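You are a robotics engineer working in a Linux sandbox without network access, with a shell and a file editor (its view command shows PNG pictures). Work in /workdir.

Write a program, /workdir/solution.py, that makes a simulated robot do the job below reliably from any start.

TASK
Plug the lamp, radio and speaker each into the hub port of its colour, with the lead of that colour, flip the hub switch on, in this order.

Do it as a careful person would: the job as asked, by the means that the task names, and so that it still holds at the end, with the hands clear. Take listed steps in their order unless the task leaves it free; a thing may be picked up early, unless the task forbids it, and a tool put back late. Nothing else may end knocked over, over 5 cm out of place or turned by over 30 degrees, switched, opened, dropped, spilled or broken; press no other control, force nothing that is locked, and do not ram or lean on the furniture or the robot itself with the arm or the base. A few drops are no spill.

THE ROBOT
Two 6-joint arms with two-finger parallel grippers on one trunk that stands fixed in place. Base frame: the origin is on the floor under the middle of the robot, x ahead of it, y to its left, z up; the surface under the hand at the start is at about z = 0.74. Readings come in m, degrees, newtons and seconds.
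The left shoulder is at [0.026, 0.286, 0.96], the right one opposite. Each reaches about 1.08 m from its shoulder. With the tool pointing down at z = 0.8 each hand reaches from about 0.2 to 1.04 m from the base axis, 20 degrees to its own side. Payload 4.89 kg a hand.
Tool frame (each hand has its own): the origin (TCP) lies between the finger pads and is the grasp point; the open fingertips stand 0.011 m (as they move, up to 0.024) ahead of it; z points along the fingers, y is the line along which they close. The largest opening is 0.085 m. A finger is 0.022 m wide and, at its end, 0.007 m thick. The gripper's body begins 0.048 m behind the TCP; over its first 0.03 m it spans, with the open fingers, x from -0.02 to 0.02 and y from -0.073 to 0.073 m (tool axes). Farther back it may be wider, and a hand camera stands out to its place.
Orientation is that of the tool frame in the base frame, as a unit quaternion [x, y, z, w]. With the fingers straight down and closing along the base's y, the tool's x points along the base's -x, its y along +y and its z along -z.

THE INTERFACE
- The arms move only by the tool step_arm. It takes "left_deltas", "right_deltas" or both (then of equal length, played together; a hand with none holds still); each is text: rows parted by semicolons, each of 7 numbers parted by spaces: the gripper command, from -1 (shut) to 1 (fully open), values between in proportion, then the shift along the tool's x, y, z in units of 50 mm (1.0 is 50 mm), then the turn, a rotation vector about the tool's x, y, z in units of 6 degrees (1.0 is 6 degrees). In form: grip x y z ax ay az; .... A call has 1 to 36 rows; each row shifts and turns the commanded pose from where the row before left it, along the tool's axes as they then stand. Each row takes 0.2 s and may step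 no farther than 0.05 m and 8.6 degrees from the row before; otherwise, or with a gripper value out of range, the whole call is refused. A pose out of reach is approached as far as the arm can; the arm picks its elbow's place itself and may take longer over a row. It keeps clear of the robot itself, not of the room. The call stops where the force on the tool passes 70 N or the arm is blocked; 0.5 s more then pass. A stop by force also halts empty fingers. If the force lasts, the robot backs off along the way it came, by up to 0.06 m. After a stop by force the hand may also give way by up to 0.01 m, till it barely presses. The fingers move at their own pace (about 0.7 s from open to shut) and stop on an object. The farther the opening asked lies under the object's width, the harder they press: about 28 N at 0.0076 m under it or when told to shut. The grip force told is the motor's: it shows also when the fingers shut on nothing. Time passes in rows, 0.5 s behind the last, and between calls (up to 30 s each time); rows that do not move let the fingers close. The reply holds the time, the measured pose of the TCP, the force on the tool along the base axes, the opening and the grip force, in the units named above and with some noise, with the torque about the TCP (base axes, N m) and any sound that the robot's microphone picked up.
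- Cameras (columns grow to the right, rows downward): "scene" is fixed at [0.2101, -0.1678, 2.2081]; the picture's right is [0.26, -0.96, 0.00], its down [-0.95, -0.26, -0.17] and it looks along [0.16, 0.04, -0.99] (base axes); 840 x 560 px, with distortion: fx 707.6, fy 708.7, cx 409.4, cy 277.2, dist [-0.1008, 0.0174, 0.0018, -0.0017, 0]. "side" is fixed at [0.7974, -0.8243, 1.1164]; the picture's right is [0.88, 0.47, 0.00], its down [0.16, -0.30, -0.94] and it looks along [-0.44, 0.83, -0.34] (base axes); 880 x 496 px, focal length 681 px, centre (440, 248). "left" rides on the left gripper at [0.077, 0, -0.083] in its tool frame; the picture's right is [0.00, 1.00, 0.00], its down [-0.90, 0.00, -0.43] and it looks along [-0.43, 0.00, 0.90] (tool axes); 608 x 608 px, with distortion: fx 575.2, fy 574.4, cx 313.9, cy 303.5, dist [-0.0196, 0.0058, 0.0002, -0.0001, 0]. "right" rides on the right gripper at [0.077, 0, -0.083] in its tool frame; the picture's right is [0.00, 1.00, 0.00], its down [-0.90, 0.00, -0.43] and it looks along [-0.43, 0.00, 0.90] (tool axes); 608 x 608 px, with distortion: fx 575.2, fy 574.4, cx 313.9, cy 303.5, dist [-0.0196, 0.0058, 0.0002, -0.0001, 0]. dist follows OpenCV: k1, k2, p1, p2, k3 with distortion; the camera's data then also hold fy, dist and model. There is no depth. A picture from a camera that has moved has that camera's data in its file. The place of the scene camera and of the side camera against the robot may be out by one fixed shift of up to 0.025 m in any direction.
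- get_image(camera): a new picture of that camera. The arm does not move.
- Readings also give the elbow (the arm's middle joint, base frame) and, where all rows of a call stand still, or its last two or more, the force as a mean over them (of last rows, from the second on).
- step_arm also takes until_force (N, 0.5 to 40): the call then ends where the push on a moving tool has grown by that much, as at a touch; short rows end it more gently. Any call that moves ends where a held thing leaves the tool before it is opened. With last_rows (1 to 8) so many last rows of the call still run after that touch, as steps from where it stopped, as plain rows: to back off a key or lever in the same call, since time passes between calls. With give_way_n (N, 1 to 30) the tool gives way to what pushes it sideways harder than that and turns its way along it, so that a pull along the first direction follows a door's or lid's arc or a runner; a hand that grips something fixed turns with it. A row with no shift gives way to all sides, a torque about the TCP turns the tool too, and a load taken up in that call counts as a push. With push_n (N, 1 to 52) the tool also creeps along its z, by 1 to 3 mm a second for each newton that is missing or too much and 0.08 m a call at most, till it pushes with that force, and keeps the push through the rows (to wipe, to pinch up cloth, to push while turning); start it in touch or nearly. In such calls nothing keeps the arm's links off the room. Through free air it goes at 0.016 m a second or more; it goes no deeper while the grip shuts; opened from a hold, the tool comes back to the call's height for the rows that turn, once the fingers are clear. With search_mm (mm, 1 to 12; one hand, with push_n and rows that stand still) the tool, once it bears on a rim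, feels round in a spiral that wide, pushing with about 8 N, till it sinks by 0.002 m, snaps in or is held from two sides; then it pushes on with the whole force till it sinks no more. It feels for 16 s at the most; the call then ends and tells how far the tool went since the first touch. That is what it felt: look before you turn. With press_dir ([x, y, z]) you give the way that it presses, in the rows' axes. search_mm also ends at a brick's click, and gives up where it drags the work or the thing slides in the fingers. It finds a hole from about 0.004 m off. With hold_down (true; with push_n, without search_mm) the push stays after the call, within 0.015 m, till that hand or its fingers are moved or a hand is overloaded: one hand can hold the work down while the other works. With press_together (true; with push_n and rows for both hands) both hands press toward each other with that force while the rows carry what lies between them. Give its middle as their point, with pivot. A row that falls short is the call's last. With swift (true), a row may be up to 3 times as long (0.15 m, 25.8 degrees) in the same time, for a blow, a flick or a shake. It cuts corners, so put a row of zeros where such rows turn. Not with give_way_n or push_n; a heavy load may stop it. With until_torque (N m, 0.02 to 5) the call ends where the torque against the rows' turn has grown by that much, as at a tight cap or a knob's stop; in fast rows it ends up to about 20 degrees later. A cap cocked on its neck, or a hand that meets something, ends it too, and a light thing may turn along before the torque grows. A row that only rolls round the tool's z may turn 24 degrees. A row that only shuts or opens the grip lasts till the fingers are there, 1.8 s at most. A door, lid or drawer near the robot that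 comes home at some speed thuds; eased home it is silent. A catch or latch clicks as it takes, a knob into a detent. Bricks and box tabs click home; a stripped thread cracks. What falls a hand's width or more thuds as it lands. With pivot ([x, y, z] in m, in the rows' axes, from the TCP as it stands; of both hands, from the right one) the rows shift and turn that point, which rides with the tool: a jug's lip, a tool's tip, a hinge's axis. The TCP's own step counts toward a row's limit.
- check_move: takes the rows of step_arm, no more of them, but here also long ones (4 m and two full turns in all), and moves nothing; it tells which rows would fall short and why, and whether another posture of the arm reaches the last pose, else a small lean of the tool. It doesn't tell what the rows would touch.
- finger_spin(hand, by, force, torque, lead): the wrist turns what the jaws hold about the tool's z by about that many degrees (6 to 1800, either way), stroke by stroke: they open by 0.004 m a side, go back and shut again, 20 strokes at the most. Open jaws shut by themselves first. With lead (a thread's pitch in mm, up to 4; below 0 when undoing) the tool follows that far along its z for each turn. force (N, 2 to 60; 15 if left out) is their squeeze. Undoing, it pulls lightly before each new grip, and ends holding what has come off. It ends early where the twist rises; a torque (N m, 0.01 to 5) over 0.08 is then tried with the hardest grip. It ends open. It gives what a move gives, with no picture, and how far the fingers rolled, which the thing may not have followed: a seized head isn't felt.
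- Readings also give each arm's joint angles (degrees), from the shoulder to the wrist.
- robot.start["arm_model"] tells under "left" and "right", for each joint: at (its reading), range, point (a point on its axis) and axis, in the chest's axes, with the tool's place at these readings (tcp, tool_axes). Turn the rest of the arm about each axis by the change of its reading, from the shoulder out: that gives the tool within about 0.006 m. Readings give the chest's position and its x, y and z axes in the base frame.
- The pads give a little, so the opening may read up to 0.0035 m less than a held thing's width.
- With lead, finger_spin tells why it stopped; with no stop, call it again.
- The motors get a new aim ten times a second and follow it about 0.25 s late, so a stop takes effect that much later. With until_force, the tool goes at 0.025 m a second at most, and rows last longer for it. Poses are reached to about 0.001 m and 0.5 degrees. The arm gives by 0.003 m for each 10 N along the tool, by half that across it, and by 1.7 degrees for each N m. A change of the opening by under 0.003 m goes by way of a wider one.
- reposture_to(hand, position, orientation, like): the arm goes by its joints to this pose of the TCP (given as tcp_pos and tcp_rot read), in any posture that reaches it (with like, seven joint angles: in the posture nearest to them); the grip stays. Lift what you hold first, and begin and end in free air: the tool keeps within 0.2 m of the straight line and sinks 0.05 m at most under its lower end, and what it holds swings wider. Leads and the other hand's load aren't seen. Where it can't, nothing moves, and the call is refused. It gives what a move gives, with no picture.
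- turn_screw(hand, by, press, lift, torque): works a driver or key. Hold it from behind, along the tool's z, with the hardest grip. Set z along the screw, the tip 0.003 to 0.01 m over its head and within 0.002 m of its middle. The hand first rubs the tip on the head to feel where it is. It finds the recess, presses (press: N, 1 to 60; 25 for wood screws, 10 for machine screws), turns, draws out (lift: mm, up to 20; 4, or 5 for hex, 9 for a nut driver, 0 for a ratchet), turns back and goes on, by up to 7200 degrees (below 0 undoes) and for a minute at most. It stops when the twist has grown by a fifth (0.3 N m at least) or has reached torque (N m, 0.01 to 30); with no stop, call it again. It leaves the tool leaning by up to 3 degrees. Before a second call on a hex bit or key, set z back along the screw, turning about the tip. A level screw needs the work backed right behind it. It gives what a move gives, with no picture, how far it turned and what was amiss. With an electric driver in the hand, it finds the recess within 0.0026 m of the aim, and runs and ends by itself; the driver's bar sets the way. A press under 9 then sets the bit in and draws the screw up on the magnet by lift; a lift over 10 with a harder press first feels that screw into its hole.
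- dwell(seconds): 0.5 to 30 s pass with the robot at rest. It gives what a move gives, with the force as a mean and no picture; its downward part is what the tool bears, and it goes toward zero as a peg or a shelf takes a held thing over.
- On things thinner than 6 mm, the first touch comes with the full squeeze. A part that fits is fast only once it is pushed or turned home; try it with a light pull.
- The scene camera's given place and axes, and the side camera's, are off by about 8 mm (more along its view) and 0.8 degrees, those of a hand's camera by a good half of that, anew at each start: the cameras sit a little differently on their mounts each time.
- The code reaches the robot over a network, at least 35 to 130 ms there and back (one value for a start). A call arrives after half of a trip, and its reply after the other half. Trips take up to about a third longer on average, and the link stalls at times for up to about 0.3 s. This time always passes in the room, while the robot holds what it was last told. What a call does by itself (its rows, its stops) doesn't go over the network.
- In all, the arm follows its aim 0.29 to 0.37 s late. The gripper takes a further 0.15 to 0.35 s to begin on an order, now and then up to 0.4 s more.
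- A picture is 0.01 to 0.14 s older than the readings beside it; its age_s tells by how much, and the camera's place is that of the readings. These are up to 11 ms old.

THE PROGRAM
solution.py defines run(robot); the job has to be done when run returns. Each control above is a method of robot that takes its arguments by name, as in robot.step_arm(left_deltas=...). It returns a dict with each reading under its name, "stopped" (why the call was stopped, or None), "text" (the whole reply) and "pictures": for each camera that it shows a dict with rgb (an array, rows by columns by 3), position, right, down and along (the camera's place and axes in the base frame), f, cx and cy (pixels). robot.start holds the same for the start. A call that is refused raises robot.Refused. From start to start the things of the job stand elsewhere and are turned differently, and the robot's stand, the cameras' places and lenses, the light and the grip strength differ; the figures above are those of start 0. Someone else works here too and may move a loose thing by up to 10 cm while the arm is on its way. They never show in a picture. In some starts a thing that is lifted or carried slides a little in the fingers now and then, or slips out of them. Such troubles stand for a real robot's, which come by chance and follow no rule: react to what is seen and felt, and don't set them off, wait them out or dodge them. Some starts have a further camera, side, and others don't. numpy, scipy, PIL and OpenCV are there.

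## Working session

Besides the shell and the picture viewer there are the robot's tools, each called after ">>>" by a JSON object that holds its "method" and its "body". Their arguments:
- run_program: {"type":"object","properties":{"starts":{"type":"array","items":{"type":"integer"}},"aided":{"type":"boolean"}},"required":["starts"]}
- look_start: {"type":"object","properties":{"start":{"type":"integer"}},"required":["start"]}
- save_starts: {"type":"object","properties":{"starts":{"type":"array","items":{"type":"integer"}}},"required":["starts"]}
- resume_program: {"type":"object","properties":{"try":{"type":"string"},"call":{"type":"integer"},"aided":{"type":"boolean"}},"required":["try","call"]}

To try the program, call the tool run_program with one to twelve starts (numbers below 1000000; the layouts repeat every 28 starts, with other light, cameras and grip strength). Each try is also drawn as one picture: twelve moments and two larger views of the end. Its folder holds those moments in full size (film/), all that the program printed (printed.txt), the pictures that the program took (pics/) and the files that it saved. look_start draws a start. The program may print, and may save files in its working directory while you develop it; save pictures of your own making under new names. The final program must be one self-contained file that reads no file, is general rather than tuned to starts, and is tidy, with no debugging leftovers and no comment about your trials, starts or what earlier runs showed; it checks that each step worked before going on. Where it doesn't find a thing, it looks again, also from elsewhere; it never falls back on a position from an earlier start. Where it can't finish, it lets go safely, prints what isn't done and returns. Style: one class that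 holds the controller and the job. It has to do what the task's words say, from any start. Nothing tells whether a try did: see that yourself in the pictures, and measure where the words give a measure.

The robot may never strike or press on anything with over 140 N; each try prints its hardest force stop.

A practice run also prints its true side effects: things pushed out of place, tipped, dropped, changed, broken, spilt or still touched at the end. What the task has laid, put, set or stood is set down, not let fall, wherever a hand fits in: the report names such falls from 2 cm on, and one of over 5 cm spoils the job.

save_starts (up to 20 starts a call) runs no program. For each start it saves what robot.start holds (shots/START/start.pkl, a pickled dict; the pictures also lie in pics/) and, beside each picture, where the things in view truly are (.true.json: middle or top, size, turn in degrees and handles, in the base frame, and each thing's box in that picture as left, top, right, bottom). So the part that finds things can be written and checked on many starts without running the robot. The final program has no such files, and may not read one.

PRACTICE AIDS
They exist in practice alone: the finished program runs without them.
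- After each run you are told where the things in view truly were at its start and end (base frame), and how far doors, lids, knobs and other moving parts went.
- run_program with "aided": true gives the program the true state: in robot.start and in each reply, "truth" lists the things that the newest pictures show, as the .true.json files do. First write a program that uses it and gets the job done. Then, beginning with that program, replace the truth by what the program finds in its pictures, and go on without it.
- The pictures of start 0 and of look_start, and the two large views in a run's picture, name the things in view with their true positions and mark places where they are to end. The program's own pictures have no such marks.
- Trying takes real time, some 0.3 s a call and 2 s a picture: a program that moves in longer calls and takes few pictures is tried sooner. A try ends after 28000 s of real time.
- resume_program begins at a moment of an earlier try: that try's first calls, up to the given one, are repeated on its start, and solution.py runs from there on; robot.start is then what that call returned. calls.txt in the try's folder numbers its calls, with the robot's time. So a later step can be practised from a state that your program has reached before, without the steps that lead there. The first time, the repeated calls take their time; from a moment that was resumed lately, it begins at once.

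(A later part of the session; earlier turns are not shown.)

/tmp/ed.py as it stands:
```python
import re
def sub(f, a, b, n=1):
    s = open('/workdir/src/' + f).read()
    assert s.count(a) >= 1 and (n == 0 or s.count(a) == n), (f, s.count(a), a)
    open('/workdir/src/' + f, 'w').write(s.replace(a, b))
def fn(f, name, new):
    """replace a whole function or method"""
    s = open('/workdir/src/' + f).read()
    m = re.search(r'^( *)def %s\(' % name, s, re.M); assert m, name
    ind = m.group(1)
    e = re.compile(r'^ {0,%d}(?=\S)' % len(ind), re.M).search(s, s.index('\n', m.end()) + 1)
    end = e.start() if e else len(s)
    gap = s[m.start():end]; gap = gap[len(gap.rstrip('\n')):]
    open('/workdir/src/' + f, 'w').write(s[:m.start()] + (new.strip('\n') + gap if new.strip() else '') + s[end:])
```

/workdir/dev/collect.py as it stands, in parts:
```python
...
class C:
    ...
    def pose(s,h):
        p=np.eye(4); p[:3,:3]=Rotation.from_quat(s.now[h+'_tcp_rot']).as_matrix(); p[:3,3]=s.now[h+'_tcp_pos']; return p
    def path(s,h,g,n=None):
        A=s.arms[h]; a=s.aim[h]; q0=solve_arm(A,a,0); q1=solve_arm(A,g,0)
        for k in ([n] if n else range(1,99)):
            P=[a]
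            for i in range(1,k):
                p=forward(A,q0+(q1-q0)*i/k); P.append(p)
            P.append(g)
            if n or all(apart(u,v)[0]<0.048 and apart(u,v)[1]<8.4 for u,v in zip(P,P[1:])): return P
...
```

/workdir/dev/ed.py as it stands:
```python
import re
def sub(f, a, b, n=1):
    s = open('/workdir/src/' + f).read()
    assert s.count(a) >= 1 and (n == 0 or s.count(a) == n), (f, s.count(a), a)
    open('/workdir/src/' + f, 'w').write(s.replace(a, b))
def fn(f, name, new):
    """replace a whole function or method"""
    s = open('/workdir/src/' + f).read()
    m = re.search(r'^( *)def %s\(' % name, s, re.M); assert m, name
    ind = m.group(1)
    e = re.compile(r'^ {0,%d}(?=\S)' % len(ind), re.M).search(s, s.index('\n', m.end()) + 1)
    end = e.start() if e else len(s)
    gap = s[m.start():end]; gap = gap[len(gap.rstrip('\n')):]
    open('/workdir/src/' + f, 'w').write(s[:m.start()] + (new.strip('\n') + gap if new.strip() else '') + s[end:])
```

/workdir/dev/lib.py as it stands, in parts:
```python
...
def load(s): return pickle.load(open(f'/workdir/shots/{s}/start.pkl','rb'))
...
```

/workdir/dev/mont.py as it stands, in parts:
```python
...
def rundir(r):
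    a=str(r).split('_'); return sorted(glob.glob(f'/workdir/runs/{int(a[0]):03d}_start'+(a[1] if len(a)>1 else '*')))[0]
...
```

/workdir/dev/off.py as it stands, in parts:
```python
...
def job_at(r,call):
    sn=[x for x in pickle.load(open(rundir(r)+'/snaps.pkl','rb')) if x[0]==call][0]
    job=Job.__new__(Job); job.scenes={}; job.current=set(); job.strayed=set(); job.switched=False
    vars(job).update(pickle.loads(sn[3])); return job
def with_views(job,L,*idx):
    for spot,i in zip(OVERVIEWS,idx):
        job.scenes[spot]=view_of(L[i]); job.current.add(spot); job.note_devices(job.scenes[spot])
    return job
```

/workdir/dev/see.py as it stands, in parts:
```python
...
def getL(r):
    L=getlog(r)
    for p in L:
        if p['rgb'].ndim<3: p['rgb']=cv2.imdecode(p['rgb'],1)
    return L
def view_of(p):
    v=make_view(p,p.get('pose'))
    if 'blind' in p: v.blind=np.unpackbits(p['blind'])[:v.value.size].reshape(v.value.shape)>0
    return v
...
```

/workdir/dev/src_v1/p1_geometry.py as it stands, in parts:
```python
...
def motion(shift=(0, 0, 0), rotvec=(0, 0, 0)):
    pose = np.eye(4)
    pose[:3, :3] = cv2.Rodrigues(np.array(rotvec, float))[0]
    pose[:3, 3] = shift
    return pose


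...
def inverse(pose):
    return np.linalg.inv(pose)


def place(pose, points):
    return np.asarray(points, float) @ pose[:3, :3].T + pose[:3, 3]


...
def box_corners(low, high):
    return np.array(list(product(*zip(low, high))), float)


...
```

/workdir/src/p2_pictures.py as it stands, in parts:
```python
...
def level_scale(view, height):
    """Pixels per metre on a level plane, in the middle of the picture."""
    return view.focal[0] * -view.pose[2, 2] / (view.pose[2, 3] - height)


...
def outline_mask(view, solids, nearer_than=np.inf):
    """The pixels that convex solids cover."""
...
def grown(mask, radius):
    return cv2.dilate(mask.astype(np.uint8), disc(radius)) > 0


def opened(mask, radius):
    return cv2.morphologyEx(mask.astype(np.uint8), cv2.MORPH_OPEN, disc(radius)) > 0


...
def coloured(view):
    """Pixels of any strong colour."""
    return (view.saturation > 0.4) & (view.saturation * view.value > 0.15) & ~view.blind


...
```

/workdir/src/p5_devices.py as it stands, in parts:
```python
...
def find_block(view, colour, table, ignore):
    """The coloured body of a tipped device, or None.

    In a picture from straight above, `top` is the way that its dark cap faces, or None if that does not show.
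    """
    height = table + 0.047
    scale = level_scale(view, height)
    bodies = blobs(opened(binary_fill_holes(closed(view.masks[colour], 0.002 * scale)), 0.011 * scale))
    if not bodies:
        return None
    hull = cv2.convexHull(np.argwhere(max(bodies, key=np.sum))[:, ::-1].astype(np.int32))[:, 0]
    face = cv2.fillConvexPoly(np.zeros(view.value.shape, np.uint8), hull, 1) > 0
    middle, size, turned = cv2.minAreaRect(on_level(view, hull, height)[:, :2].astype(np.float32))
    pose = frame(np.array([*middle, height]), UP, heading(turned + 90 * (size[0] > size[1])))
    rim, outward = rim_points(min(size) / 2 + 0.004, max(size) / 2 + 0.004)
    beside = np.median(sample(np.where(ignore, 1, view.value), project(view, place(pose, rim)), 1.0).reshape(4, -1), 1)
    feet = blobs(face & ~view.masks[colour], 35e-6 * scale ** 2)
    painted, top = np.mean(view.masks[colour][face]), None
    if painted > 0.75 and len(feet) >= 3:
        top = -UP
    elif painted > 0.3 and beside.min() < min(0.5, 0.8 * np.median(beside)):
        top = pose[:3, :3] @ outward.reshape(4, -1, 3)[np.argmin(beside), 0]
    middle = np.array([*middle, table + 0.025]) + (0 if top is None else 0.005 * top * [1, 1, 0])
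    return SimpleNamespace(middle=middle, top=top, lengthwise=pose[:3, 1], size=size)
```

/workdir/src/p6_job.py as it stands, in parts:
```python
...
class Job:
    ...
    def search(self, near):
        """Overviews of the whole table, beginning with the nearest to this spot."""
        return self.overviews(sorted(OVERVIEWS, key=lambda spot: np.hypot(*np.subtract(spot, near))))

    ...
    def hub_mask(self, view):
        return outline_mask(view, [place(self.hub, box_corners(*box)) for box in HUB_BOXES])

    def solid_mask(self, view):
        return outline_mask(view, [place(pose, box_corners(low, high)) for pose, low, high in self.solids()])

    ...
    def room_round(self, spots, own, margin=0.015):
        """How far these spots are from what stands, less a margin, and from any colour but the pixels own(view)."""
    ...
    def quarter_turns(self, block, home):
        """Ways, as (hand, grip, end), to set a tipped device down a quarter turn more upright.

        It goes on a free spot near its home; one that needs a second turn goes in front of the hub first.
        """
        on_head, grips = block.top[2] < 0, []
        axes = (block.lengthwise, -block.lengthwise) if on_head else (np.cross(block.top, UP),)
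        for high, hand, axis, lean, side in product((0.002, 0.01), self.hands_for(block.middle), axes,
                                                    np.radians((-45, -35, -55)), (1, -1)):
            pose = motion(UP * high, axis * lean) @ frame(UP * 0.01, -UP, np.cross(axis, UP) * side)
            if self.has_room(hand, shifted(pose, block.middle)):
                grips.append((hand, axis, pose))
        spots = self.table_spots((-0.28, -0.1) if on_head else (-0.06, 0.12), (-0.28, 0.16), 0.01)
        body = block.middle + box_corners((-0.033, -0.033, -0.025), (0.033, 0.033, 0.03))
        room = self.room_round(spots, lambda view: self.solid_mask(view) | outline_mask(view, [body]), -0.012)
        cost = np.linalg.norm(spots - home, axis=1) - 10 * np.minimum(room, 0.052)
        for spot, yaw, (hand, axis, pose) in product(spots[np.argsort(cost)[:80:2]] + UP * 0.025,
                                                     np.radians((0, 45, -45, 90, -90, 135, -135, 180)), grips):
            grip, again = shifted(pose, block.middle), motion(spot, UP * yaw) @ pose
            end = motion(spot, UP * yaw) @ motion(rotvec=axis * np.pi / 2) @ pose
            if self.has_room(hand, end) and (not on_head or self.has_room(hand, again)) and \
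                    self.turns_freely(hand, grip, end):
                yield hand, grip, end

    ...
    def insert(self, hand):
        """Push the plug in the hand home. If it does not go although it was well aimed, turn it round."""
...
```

View /workdir/v/a.png

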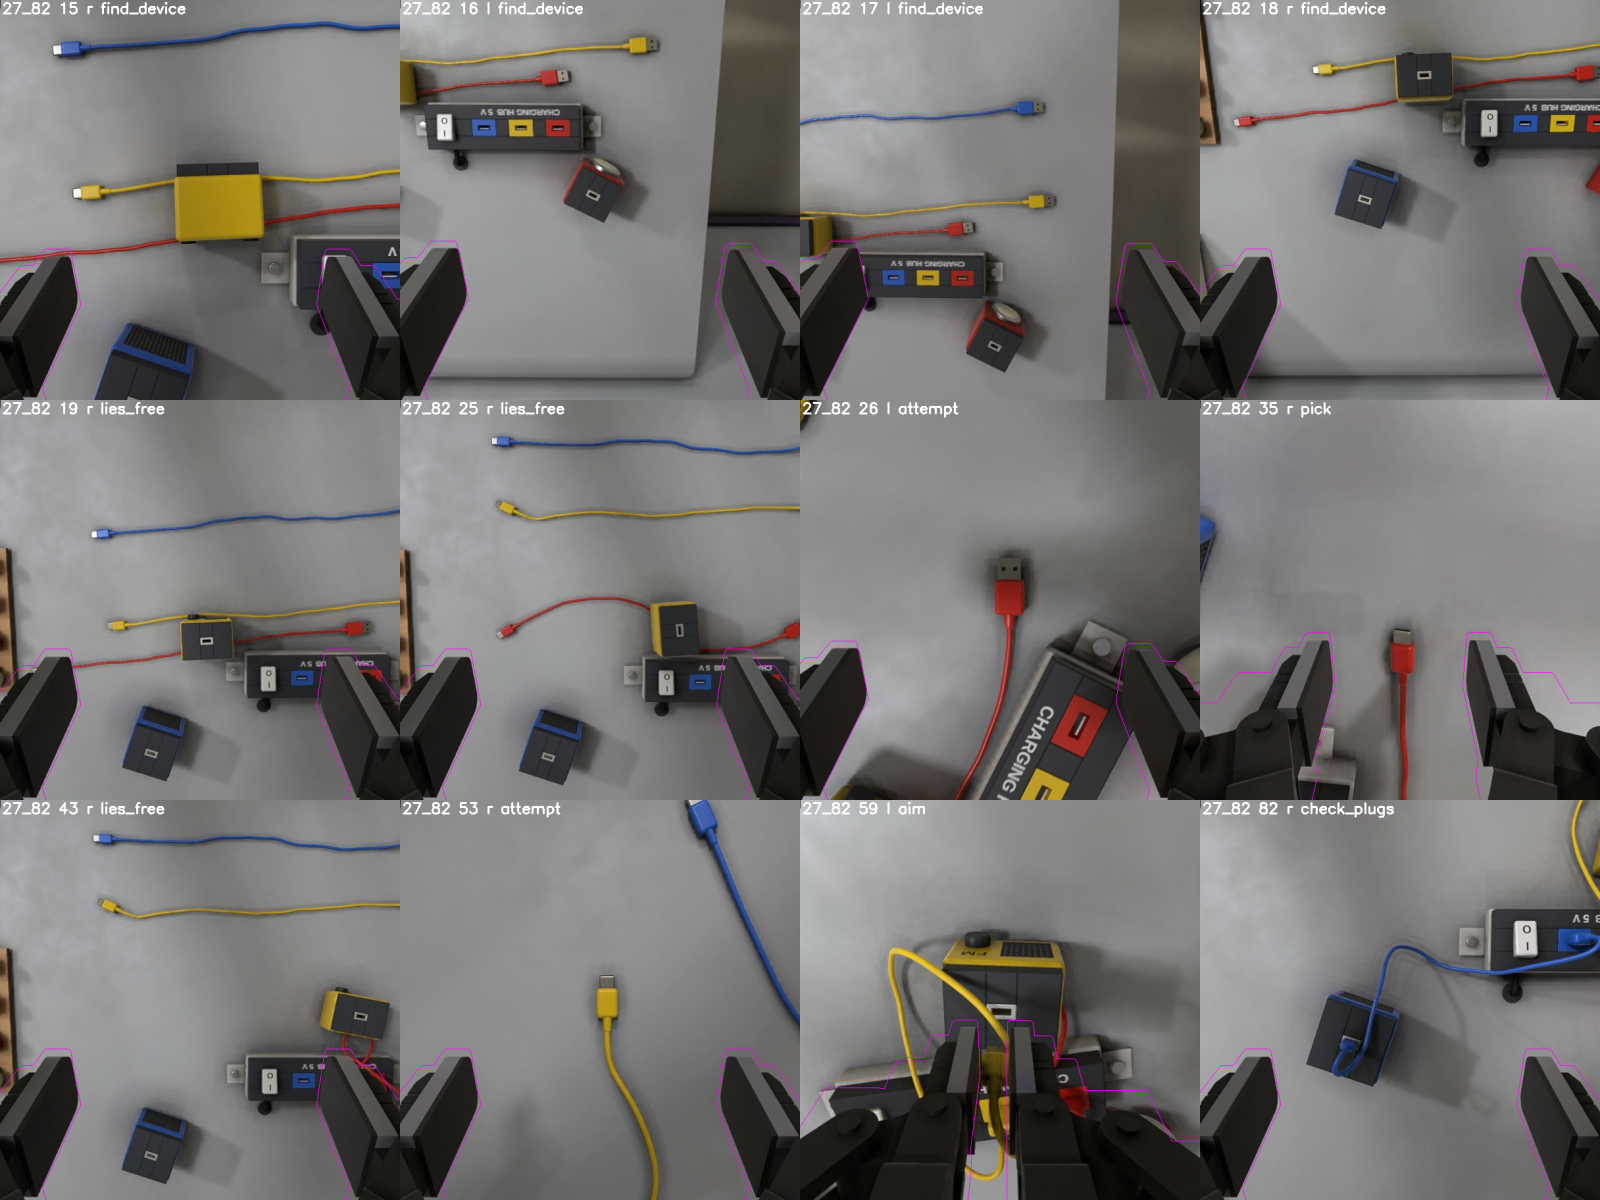

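```bash
cd /workdir/dev && cat t24.py off.py
```

```text
from off import *
for r,ov,cl in (('25_53',(8,9,10),11),('25_54',(8,9),10)):
    L=getL(r); job=job_at('22_4',[x[0] for x in pickle.load(open(rundir('22_4')+'/snaps.pkl','rb'))][0])
    job.devices={}; job.seated={}
    hub=find_hub(view_of(L[7]),0.77)[0]; job.hub=hub
    with_views(job,L,*ov); print(job.devices.keys())
    for i in list(ov)+[cl]:
        v=view_of(L[i]); b=find_block(v,'yellow',0.74,v.blind|job.hub_mask(v)); print(i,b)
    t0=time.time(); o=next(job.quarter_turns(b,b.middle),None); print(time.time()-t0)
    if o: print(o[0],o[1][:3].round(3),o[2][:3].round(3),sep='\n')
from see import *
def job_at(r,call):
    sn=[x for x in pickle.load(open(rundir(r)+'/snaps.pkl','rb')) if x[0]==call][0]
    job=Job.__new__(Job); job.scenes={}; job.current=set(); job.strayed=set(); job.switched=False
    vars(job).update(pickle.loads(sn[3])); return job
def with_views(job,L,*idx):
    for spot,i in zip(OVERVIEWS,idx):
        job.scenes[spot]=view_of(L[i]); job.current.add(spot); job.note_devices(job.scenes[spot])
    return job
```

```bash
cd /workdir && cat > /tmp/e.py <<'E'
import sys; sys.path.insert(0,'dev')
from ed import *
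J='p6_job.py'
sub(J,'cost = np.linalg.norm(spots - home, axis=1) - 10 * np.minimum(room, 0.052)','''lying_on = self.room_round(block.middle[None], lambda view: self.solid_mask(view) | outline_mask(view, [body]), -1)[0]
        print(lying_on)
        cost = np.linalg.norm(spots - home, axis=1) - 30 * np.minimum(room, 0.05)
        print(np.c_[place(inverse(self.hub),spots)[:,:2],room,cost][np.argsort(cost)[:80:8]])''')
E
cp src/p6_job.py /tmp/p6.bak; python3 /tmp/e.py; cd dev; cat > t24.py <<'E'
from off import *
for r,ov,cl,home in (('27_82',range(8,15),15,None),('26_53',range(17,24),24,(0.83,-0.039,0.765))):
    L=getL(r); job=job_at('22_4',[x[0] for x in pickle.load(open(rundir('22_4')+'/snaps.pkl','rb'))][0])
    job.devices={}; job.seated={}
    job.hub=motion((0.695 if r=='27_82' else 0.795,0.12,0.77))
    with_views(job,L,*ov); print(job.devices.keys())
    v=view_of(L[cl]); b=find_block(v,'yellow',0.74,v.blind|job.hub_mask(v))
    t0=time.time(); o=next(job.quarter_turns(b,b.middle if home is None else np.array(home)),None); print(time.time()-t0)
    if o: print(o[0],place(inverse(job.hub),o[1][:3,3]),place(inverse(job.hub),o[2][:3,3]))
E
python3 t24.py
```

```text
dict_keys(['red', 'blue'])
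0.049898852983574944
[[-0.05   -0.15    0.0513 -1.4726]
 [ 0.08   -0.12    0.0517 -1.3581]
 [ 0.1    -0.14    0.0603 -1.343 ]
 [ 0.11   -0.14    0.0635 -1.3332]
 [ 0.11   -0.1     0.0689 -1.3237]
 [ 0.1    -0.06    0.0591 -1.3147]
 [ 0.09   -0.03    0.0658 -1.3042]
 [ 0.07    0.      0.0516 -1.2957]
 [ 0.09   -0.15    0.0476 -1.2829]
 [ 0.09   -0.07    0.048  -1.2683]]
0.3424239158630371
right [-0.0617 -0.161   0.0027] [-0.0423 -0.1497  0.0032]
dict_keys(['red', 'blue'])
0.07259244234902128
[[ 0.04   -0.16    0.0539 -1.4745]
 [ 0.03   -0.18    0.0602 -1.467 ]
 [ 0.03   -0.19    0.0502 -1.4599]
 [ 0.07   -0.17    0.071  -1.4556]
 [ 0.08   -0.15    0.0774 -1.4477]
 [ 0.09   -0.16    0.0815 -1.4396]
 [ 0.09   -0.19    0.0515 -1.4321]
 [ 0.1    -0.19    0.0533 -1.4238]
 [ 0.11   -0.18    0.0663 -1.4182]
 [ 0.11   -0.1     0.0689 -1.4014]]
0.3573744297027588
left [-0.2559 -0.1568  0.0041] [ 0.0416 -0.1511  0.0021]
```

```bash
cd /workdir && cp /tmp/p6.bak src/p6_job.py && cat > /tmp/e.py <<'E'
import sys; sys.path.insert(0,'dev')
from ed import *
J='p6_job.py'
sub(J,'''        body = block.middle + box_corners((-0.033, -0.033, -0.025), (0.033, 0.033, 0.03))
        room = self.room_round(spots, lambda view: self.solid_mask(view) | outline_mask(view, [body]), -0.012)
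        cost = np.linalg.norm(spots - home, axis=1) - 10 * np.minimum(room, 0.052)''','''        room = self.room_round(spots, lambda view: self.solid_mask(view) | block_mask(view, block), -0.012)
        cost = np.linalg.norm(spots - home, axis=1) - 20 * np.minimum(room, 0.052)''')
sub('p5_devices.py','''    return SimpleNamespace(middle=middle, top=top, lengthwise=pose[:3, 1], size=size)
''','''    return SimpleNamespace(middle=middle, top=top, lengthwise=pose[:3, 1], size=size)


def block_mask(view, block):
    """The pixels of a tipped device, without the cables that run under it."""
    near = outline_mask(view, [block.middle + box_corners((-0.036, -0.036, -0.025), (0.036, 0.036, 0.03))])
    return grown(opened(binary_fill_holes(near & coloured(view)), 0.005 * level_scale(view, block.middle[2])), 2)
''')
E
python3 /tmp/e.py; cd dev; python3 t24.py; cd ..; python3 dev/mk.py
```

```text
dict_keys(['red', 'blue'])
0.5530984401702881
left [-0.0617 -0.161   0.0027] [ 0.0597 -0.1223  0.0032]
dict_keys(['red', 'blue'])
0.4722464084625244
left [-0.2559 -0.1568  0.0041] [ 0.0416 -0.1511  0.0021]
```

>>> {"method": "run_program", "body": {"starts": [58,69,33,34], "aided": true}}

```text
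start 58: the program ran to its end; ended at 632 s after 334 calls; force stops 0; side effects: none; picture: runs/028_start58/film.png
truly, at the start (base frame, m): short red lead middle [0.685, -0.071, 0.743]; red lead usb-a plug middle [0.711, 0.117, 0.744], turned 170.0 degrees; red lead usb-c plug middle [0.601, -0.23, 0.744], turned -41.0 degrees; short yellow lead middle [0.656, -0.074, 0.742]; yellow lead usb-a plug middle [0.638, 0.121, 0.744], turned -174.0 degrees; yellow lead usb-c plug middle [0.675, -0.265, 0.743], turned 5.0 degrees; short blue lead middle [0.594, -0.099, 0.742]; blue lead usb-a plug middle [0.603, 0.096, 0.744], turned 177.0 degrees; blue lead usb-c plug middle [0.585, -0.291, 0.743], turned -2.0 degrees; hub switch middle [0.745, -0.11, 0.772], turned to -12.0 degrees (shut -12.0, open 12.0); green cell middle [0.613, -0.46, 0.761], turned -90.0 degrees; green cell middle [0.658, -0.46, 0.761], turned 90.0 degrees; green cell middle [0.703, -0.46, 0.761], turned 90.0 degrees; cell rest middle [0.68, -0.46, 0.75], turned -90.0 degrees; green cell middle [0.748, -0.46, 0.761], turned -90.0 degrees; blue speaker middle [0.769, -0.308, 0.769], turned -127.0 degrees
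truly, at the end (base frame, m): short red lead middle [0.791, 0.034, 0.798]; red lead usb-a plug middle [0.745, 0.01, 0.777], turned -90.0 degrees; red lead usb-c plug middle [0.847, 0.035, 0.808], turned 120.0 degrees; short yellow lead middle [0.736, -0.137, 0.786]; yellow lead usb-a plug middle [0.745, -0.03, 0.777], turned -91.0 degrees; yellow lead usb-c plug middle [0.753, -0.217, 0.8], turned -78.0 degrees; short blue lead middle [0.757, -0.181, 0.797]; blue lead usb-a plug middle [0.745, -0.07, 0.777], turned -90.0 degrees; blue lead usb-c plug middle [0.769, -0.308, 0.805], turned 52.0 degrees; hub switch middle [0.745, -0.11, 0.772], turned to 12.0 degrees (shut -12.0, open 12.0); green cell middle [0.613, -0.46, 0.761], turned -90.0 degrees; green cell middle [0.658, -0.46, 0.761], turned 90.0 degrees; cell rest middle [0.68, -0.46, 0.75], turned -90.0 degrees; green cell middle [0.703, -0.46, 0.761], turned 90.0 degrees; battery case middle [0.645, -0.67, 0.751], turned -90.0 degrees; green cell middle [0.748, -0.46, 0.761], turned -90.0 degrees
truly, parts that move: hub switch turns from -12 (shut) to 12 (open) degrees: -12 at the start, -12 to 12 on the way, 12 at the end

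start 69: the program ran to its end; ended at 559 s after 296 calls; force stops 0; side effects: none; picture: runs/028_start69/film.png
truly, at the start (base frame, m): short red lead middle [0.628, -0.037, 0.743]; red lead usb-a plug middle [0.59, 0.151, 0.744], turned -168.0 degrees; red lead usb-c plug middle [0.705, -0.209, 0.743], turned 28.0 degrees; short yellow lead middle [0.686, -0.003, 0.742]; yellow lead usb-a plug middle [0.741, 0.184, 0.744], turned 163.0 degrees; yellow lead usb-c plug middle [0.625, -0.186, 0.743], turned -19.0 degrees; short blue lead middle [0.481, -0.021, 0.742]; blue lead usb-a plug middle [0.434, 0.169, 0.744], turned -166.0 degrees; blue lead usb-c plug middle [0.526, -0.207, 0.743], turned 14.0 degrees; hub switch middle [0.645, 0.04, 0.772], turned to -12.0 degrees (shut -12.0, open 12.0); green cell middle [0.603, -0.31, 0.761], turned 90.0 degrees; green cell middle [0.558, -0.31, 0.761], turned 90.0 degrees; green cell middle [0.648, -0.31, 0.761], turned -90.0 degrees; green cell middle [0.513, -0.31, 0.761], turned -90.0 degrees; cell rest middle [0.58, -0.31, 0.75], turned -90.0 degrees; red lamp middle [0.634, 0.269, 0.77], turned -98.0 degrees
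truly, at the end (base frame, m): short red lead middle [0.627, 0.197, 0.789]; red lead usb-a plug middle [0.645, 0.16, 0.777], turned -90.0 degrees; red lead usb-c plug middle [0.637, 0.269, 0.808], turned -98.0 degrees; short yellow lead middle [0.697, 0.05, 0.8]; yellow lead usb-a plug middle [0.645, 0.12, 0.777], turned -90.0 degrees; yellow lead usb-c plug middle [0.754, 0.031, 0.8], turned 119.0 degrees; short blue lead middle [0.679, -0.036, 0.794]; blue lead usb-a plug middle [0.645, 0.08, 0.777], turned -90.0 degrees; blue lead usb-c plug middle [0.724, -0.098, 0.805], turned 84.0 degrees; hub switch middle [0.645, 0.04, 0.772], turned to 12.0 degrees (shut -12.0, open 12.0); battery case middle [0.545, -0.52, 0.751], turned -90.0 degrees; green cell middle [0.513, -0.31, 0.761], turned -90.0 degrees; green cell middle [0.558, -0.31, 0.761], turned 90.0 degrees; green cell middle [0.603, -0.31, 0.761], turned 90.0 degrees; cell rest middle [0.58, -0.31, 0.75], turned -90.0 degrees; orange case lid middle [0.67, -0.52, 0.748], turned -90.0 degrees
truly, parts that move: hub switch turns from -12 (shut) to 12 (open) degrees: -12 at the start, -12 to 12 on the way, 12 at the end

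start 33: the program ran to its end; ended at 555 s after 300 calls; force stops 0; side effects: none; picture: runs/028_start33/film.png
truly, at the start (base frame, m): short red lead middle [0.559, -0.022, 0.742]; red lead usb-a plug middle [0.548, 0.171, 0.744], turned 178.0 degrees; red lead usb-c plug middle [0.566, -0.213, 0.743], turned 3.0 degrees; short yellow lead middle [0.559, 0.089, 0.743]; yellow lead usb-a plug middle [0.591, 0.278, 0.744], turned 173.0 degrees; yellow lead usb-c plug middle [0.49, -0.086, 0.743], turned -25.0 degrees; short blue lead middle [0.591, 0.032, 0.742]; blue lead usb-a plug middle [0.609, 0.227, 0.744], turned 175.0 degrees; blue lead usb-c plug middle [0.574, -0.159, 0.743], turned -5.0 degrees; hub switch middle [0.645, 0.04, 0.772], turned to -12.0 degrees (shut -12.0, open 12.0); yellow radio middle [0.65, -0.066, 0.766], turned -107.0 degrees; green cell middle [0.648, -0.31, 0.761], turned -90.0 degrees; green cell middle [0.603, -0.31, 0.761], turned 90.0 degrees; green cell middle [0.558, -0.31, 0.761], turned 90.0 degrees; cell rest middle [0.58, -0.31, 0.75], turned -90.0 degrees; green cell middle [0.513, -0.31, 0.761], turned -90.0 degrees
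truly, at the end (base frame, m): short red lead middle [0.665, 0.195, 0.787]; red lead usb-a plug middle [0.645, 0.16, 0.777], turned -91.0 degrees; red lead usb-c plug middle [0.731, 0.21, 0.807], turned 98.0 degrees; short yellow lead middle [0.648, -0.001, 0.795]; yellow lead usb-a plug middle [0.645, 0.12, 0.777], turned -91.0 degrees; yellow lead usb-c plug middle [0.653, -0.067, 0.8], turned 74.0 degrees; short blue lead middle [0.711, 0.001, 0.789]; blue lead usb-a plug middle [0.645, 0.08, 0.777], turned -90.0 degrees; blue lead usb-c plug middle [0.764, -0.024, 0.805], turned 112.0 degrees; hub switch middle [0.645, 0.04, 0.772], turned to 12.0 degrees (shut -12.0, open 12.0); battery case middle [0.545, -0.52, 0.751], turned -90.0 degrees; green cell middle [0.513, -0.31, 0.761], turned -90.0 degrees; green cell middle [0.558, -0.31, 0.761], turned 90.0 degrees; green cell middle [0.603, -0.31, 0.761], turned 90.0 degrees; cell rest middle [0.58, -0.31, 0.75], turned -90.0 degrees; orange case lid middle [0.67, -0.52, 0.748], turned -90.0 degrees
truly, parts that move: hub switch turns from -12 (shut) to 12 (open) degrees: -12 at the start, -12 to 12 on the way, 12 at the end

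start 34: the program ran to its end; ended at 607 s after 341 calls; force stops 0; side effects: none; picture: runs/028_start34/film.png
truly, at the start (base frame, m): short red lead middle [0.644, -0.064, 0.742]; red lead usb-a plug middle [0.641, 0.131, 0.744], turned -179.0 degrees; red lead usb-c plug middle [0.647, -0.257, 0.743], turned 1.0 degrees; short yellow lead middle [0.616, 0.057, 0.743]; yellow lead usb-a plug middle [0.562, 0.245, 0.744], turned -165.0 degrees; yellow lead usb-c plug middle [0.675, -0.126, 0.743], turned 18.0 degrees; short blue lead middle [0.549, -0.074, 0.742]; blue lead usb-a plug middle [0.495, 0.114, 0.744], turned -164.0 degrees; blue lead usb-c plug middle [0.601, -0.258, 0.743], turned 16.0 degrees; hub switch middle [0.695, -0.01, 0.772], turned to -12.0 degrees (shut -12.0, open 12.0); green cell middle [0.563, -0.36, 0.761], turned -90.0 degrees; green cell middle [0.608, -0.36, 0.761], turned 90.0 degrees; green cell middle [0.653, -0.36, 0.761], turned 90.0 degrees; cell rest middle [0.63, -0.36, 0.75], turned -90.0 degrees; green cell middle [0.698, -0.36, 0.761], turned -90.0 degrees; red lamp middle [0.762, 0.177, 0.77], turned -113.0 degrees
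truly, at the end (base frame, m): short red lead middle [0.718, 0.155, 0.794]; red lead usb-a plug middle [0.695, 0.11, 0.777], turned -91.0 degrees; red lead usb-c plug middle [0.767, 0.175, 0.808], turned -113.0 degrees; short yellow lead middle [0.746, -0.006, 0.79]; yellow lead usb-a plug middle [0.695, 0.07, 0.777], turned -90.0 degrees; yellow lead usb-c plug middle [0.829, -0.034, 0.799], turned -72.0 degrees; short blue lead middle [0.743, -0.064, 0.791]; blue lead usb-a plug middle [0.695, 0.03, 0.777], turned -90.0 degrees; blue lead usb-c plug middle [0.802, -0.12, 0.806], turned 89.0 degrees; hub switch middle [0.695, -0.01, 0.772], turned to 12.0 degrees (shut -12.0, open 12.0); green cell middle [0.563, -0.36, 0.761], turned -90.0 degrees; green cell middle [0.608, -0.36, 0.761], turned 90.0 degrees; battery case middle [0.595, -0.57, 0.751], turned -90.0 degrees; cell rest middle [0.63, -0.36, 0.75], turned -90.0 degrees; green cell middle [0.653, -0.36, 0.761], turned 90.0 degrees; green cell middle [0.698, -0.36, 0.761], turned -90.0 degrees
truly, parts that move: hub switch turns from -12 (shut) to 12 (open) degrees: -12 at the start, -12 to 12 on the way, 12 at the end
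blue USB-C plug: a move was stopped: stopped in row 1 (left hand): the held thing left the tool; the commanded pose is now the measured one
```

```bash
cd /workdir; cat > dev/ev.sh <<'E'
#!/bin/bash
# ev.sh run : notable events of all starts of a run
for d in /workdir/runs/$(printf %03d $1)_start*; do echo "== ${d##*/} $(tail -1 $d/trace.txt | cut -c1-30)"
grep -E " X |relay [a-z]|has_slid True|sees_socket False|is_home False| sweep [a-z]|tip_up|Error|Trace|left the tool|! 20|! 3 20 (sank )?\[|slot 0\.[0-7]|recover" $d/trace.txt | sed -E 's/ +/ /g; s/ p[0-9]+//; s/\.[0-9] / /; s/ \[.*//; s/^ //' | cut -c1-80 | tr '\n' ';'; echo
grep " fit " $d/trace.txt | python3 -c "
import sys,re
for l in sys.stdin:
    m=re.search(r'p(-?\d+) r(-?\d+) \[(.*)\] err \[(.*)\]',l)
    if not m: continue
    s=[float(x) for x in m[3].split()]; e=[abs(float(x)) for x in m[4].split()]
    if min(s)<20 or max(e[:2])>1.6 or e[2]>2.2 or int(m[2])%180: print('  ',re.sub(' +',' ',l.strip()))
"
echo "   tilts $(grep truth $d/trace.txt | sed 's/.*tilt//' | tr -d '\n')"; done
E
chmod +x dev/ev.sh; dev/ev.sh 28
```

```text
== 028_start33 300 554.6 p76 real 1128 s
26 45 relay blue;44 93 relay yellow;235 443 = has_slid True;299 550 recover;
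   112 228.8 p30 fit [-6.9 19.2] p89 r-40 [162. 139.] err [ 0.7 -0.4 -0.1]
   tilts  -0 2 -0 2 1 1 2
== 028_start34 341 607.0 p80 real 1218 s
27 50 relay blue;46 101 relay yellow;134 259 sweep left 1;137 265 sweep left 1;261 460 sweep right -1;286 501 ! 1 (left hand): the held thing left the tool;286 501 X hand_over a move was stopped: stopped in row 1 (left hand): the held t;286 501 recover;340 603 recover;
   120 236.2 p31 fit [-8.4 15.8] p89 r-90 [103. 76.] err [0.6 0.1 0.1]
   131 251.2 p33 fit [-6.5 31.2] p-1 r-90 [58. 77.] err [-0.2 0.1 1. ]
   tilts  -0 3 1 3 1 3 1 1 1
== 028_start58 334 631.9 p79 real 1286 s
26 45 relay blue;44 102 relay red;63 157 relay yellow;112 256 = has_slid True;333 628 recover;
   145 307.1 p36 fit [-12.4 19.9] p90 r-30 [162. 91.] err [ 0.4 -0.3 0.5]
   tilts  2 -0 1 1 3 -0 1
== 028_start69 296 558.6 p73 real 1118 s
27 52 relay blue;48 105 relay yellow;295 555 recover;
   119 250.1 p30 fit [-7.9 18.2] p92 r-90 [108. 60.] err [0.7 0.1 0.4]
   127 262.2 p32 fit [-8.5 32. ] p-1 r-90 [75. 90.] err [ 0.8 -0.3 0.5]
   tilts  2 -0 2 2 1 2
```

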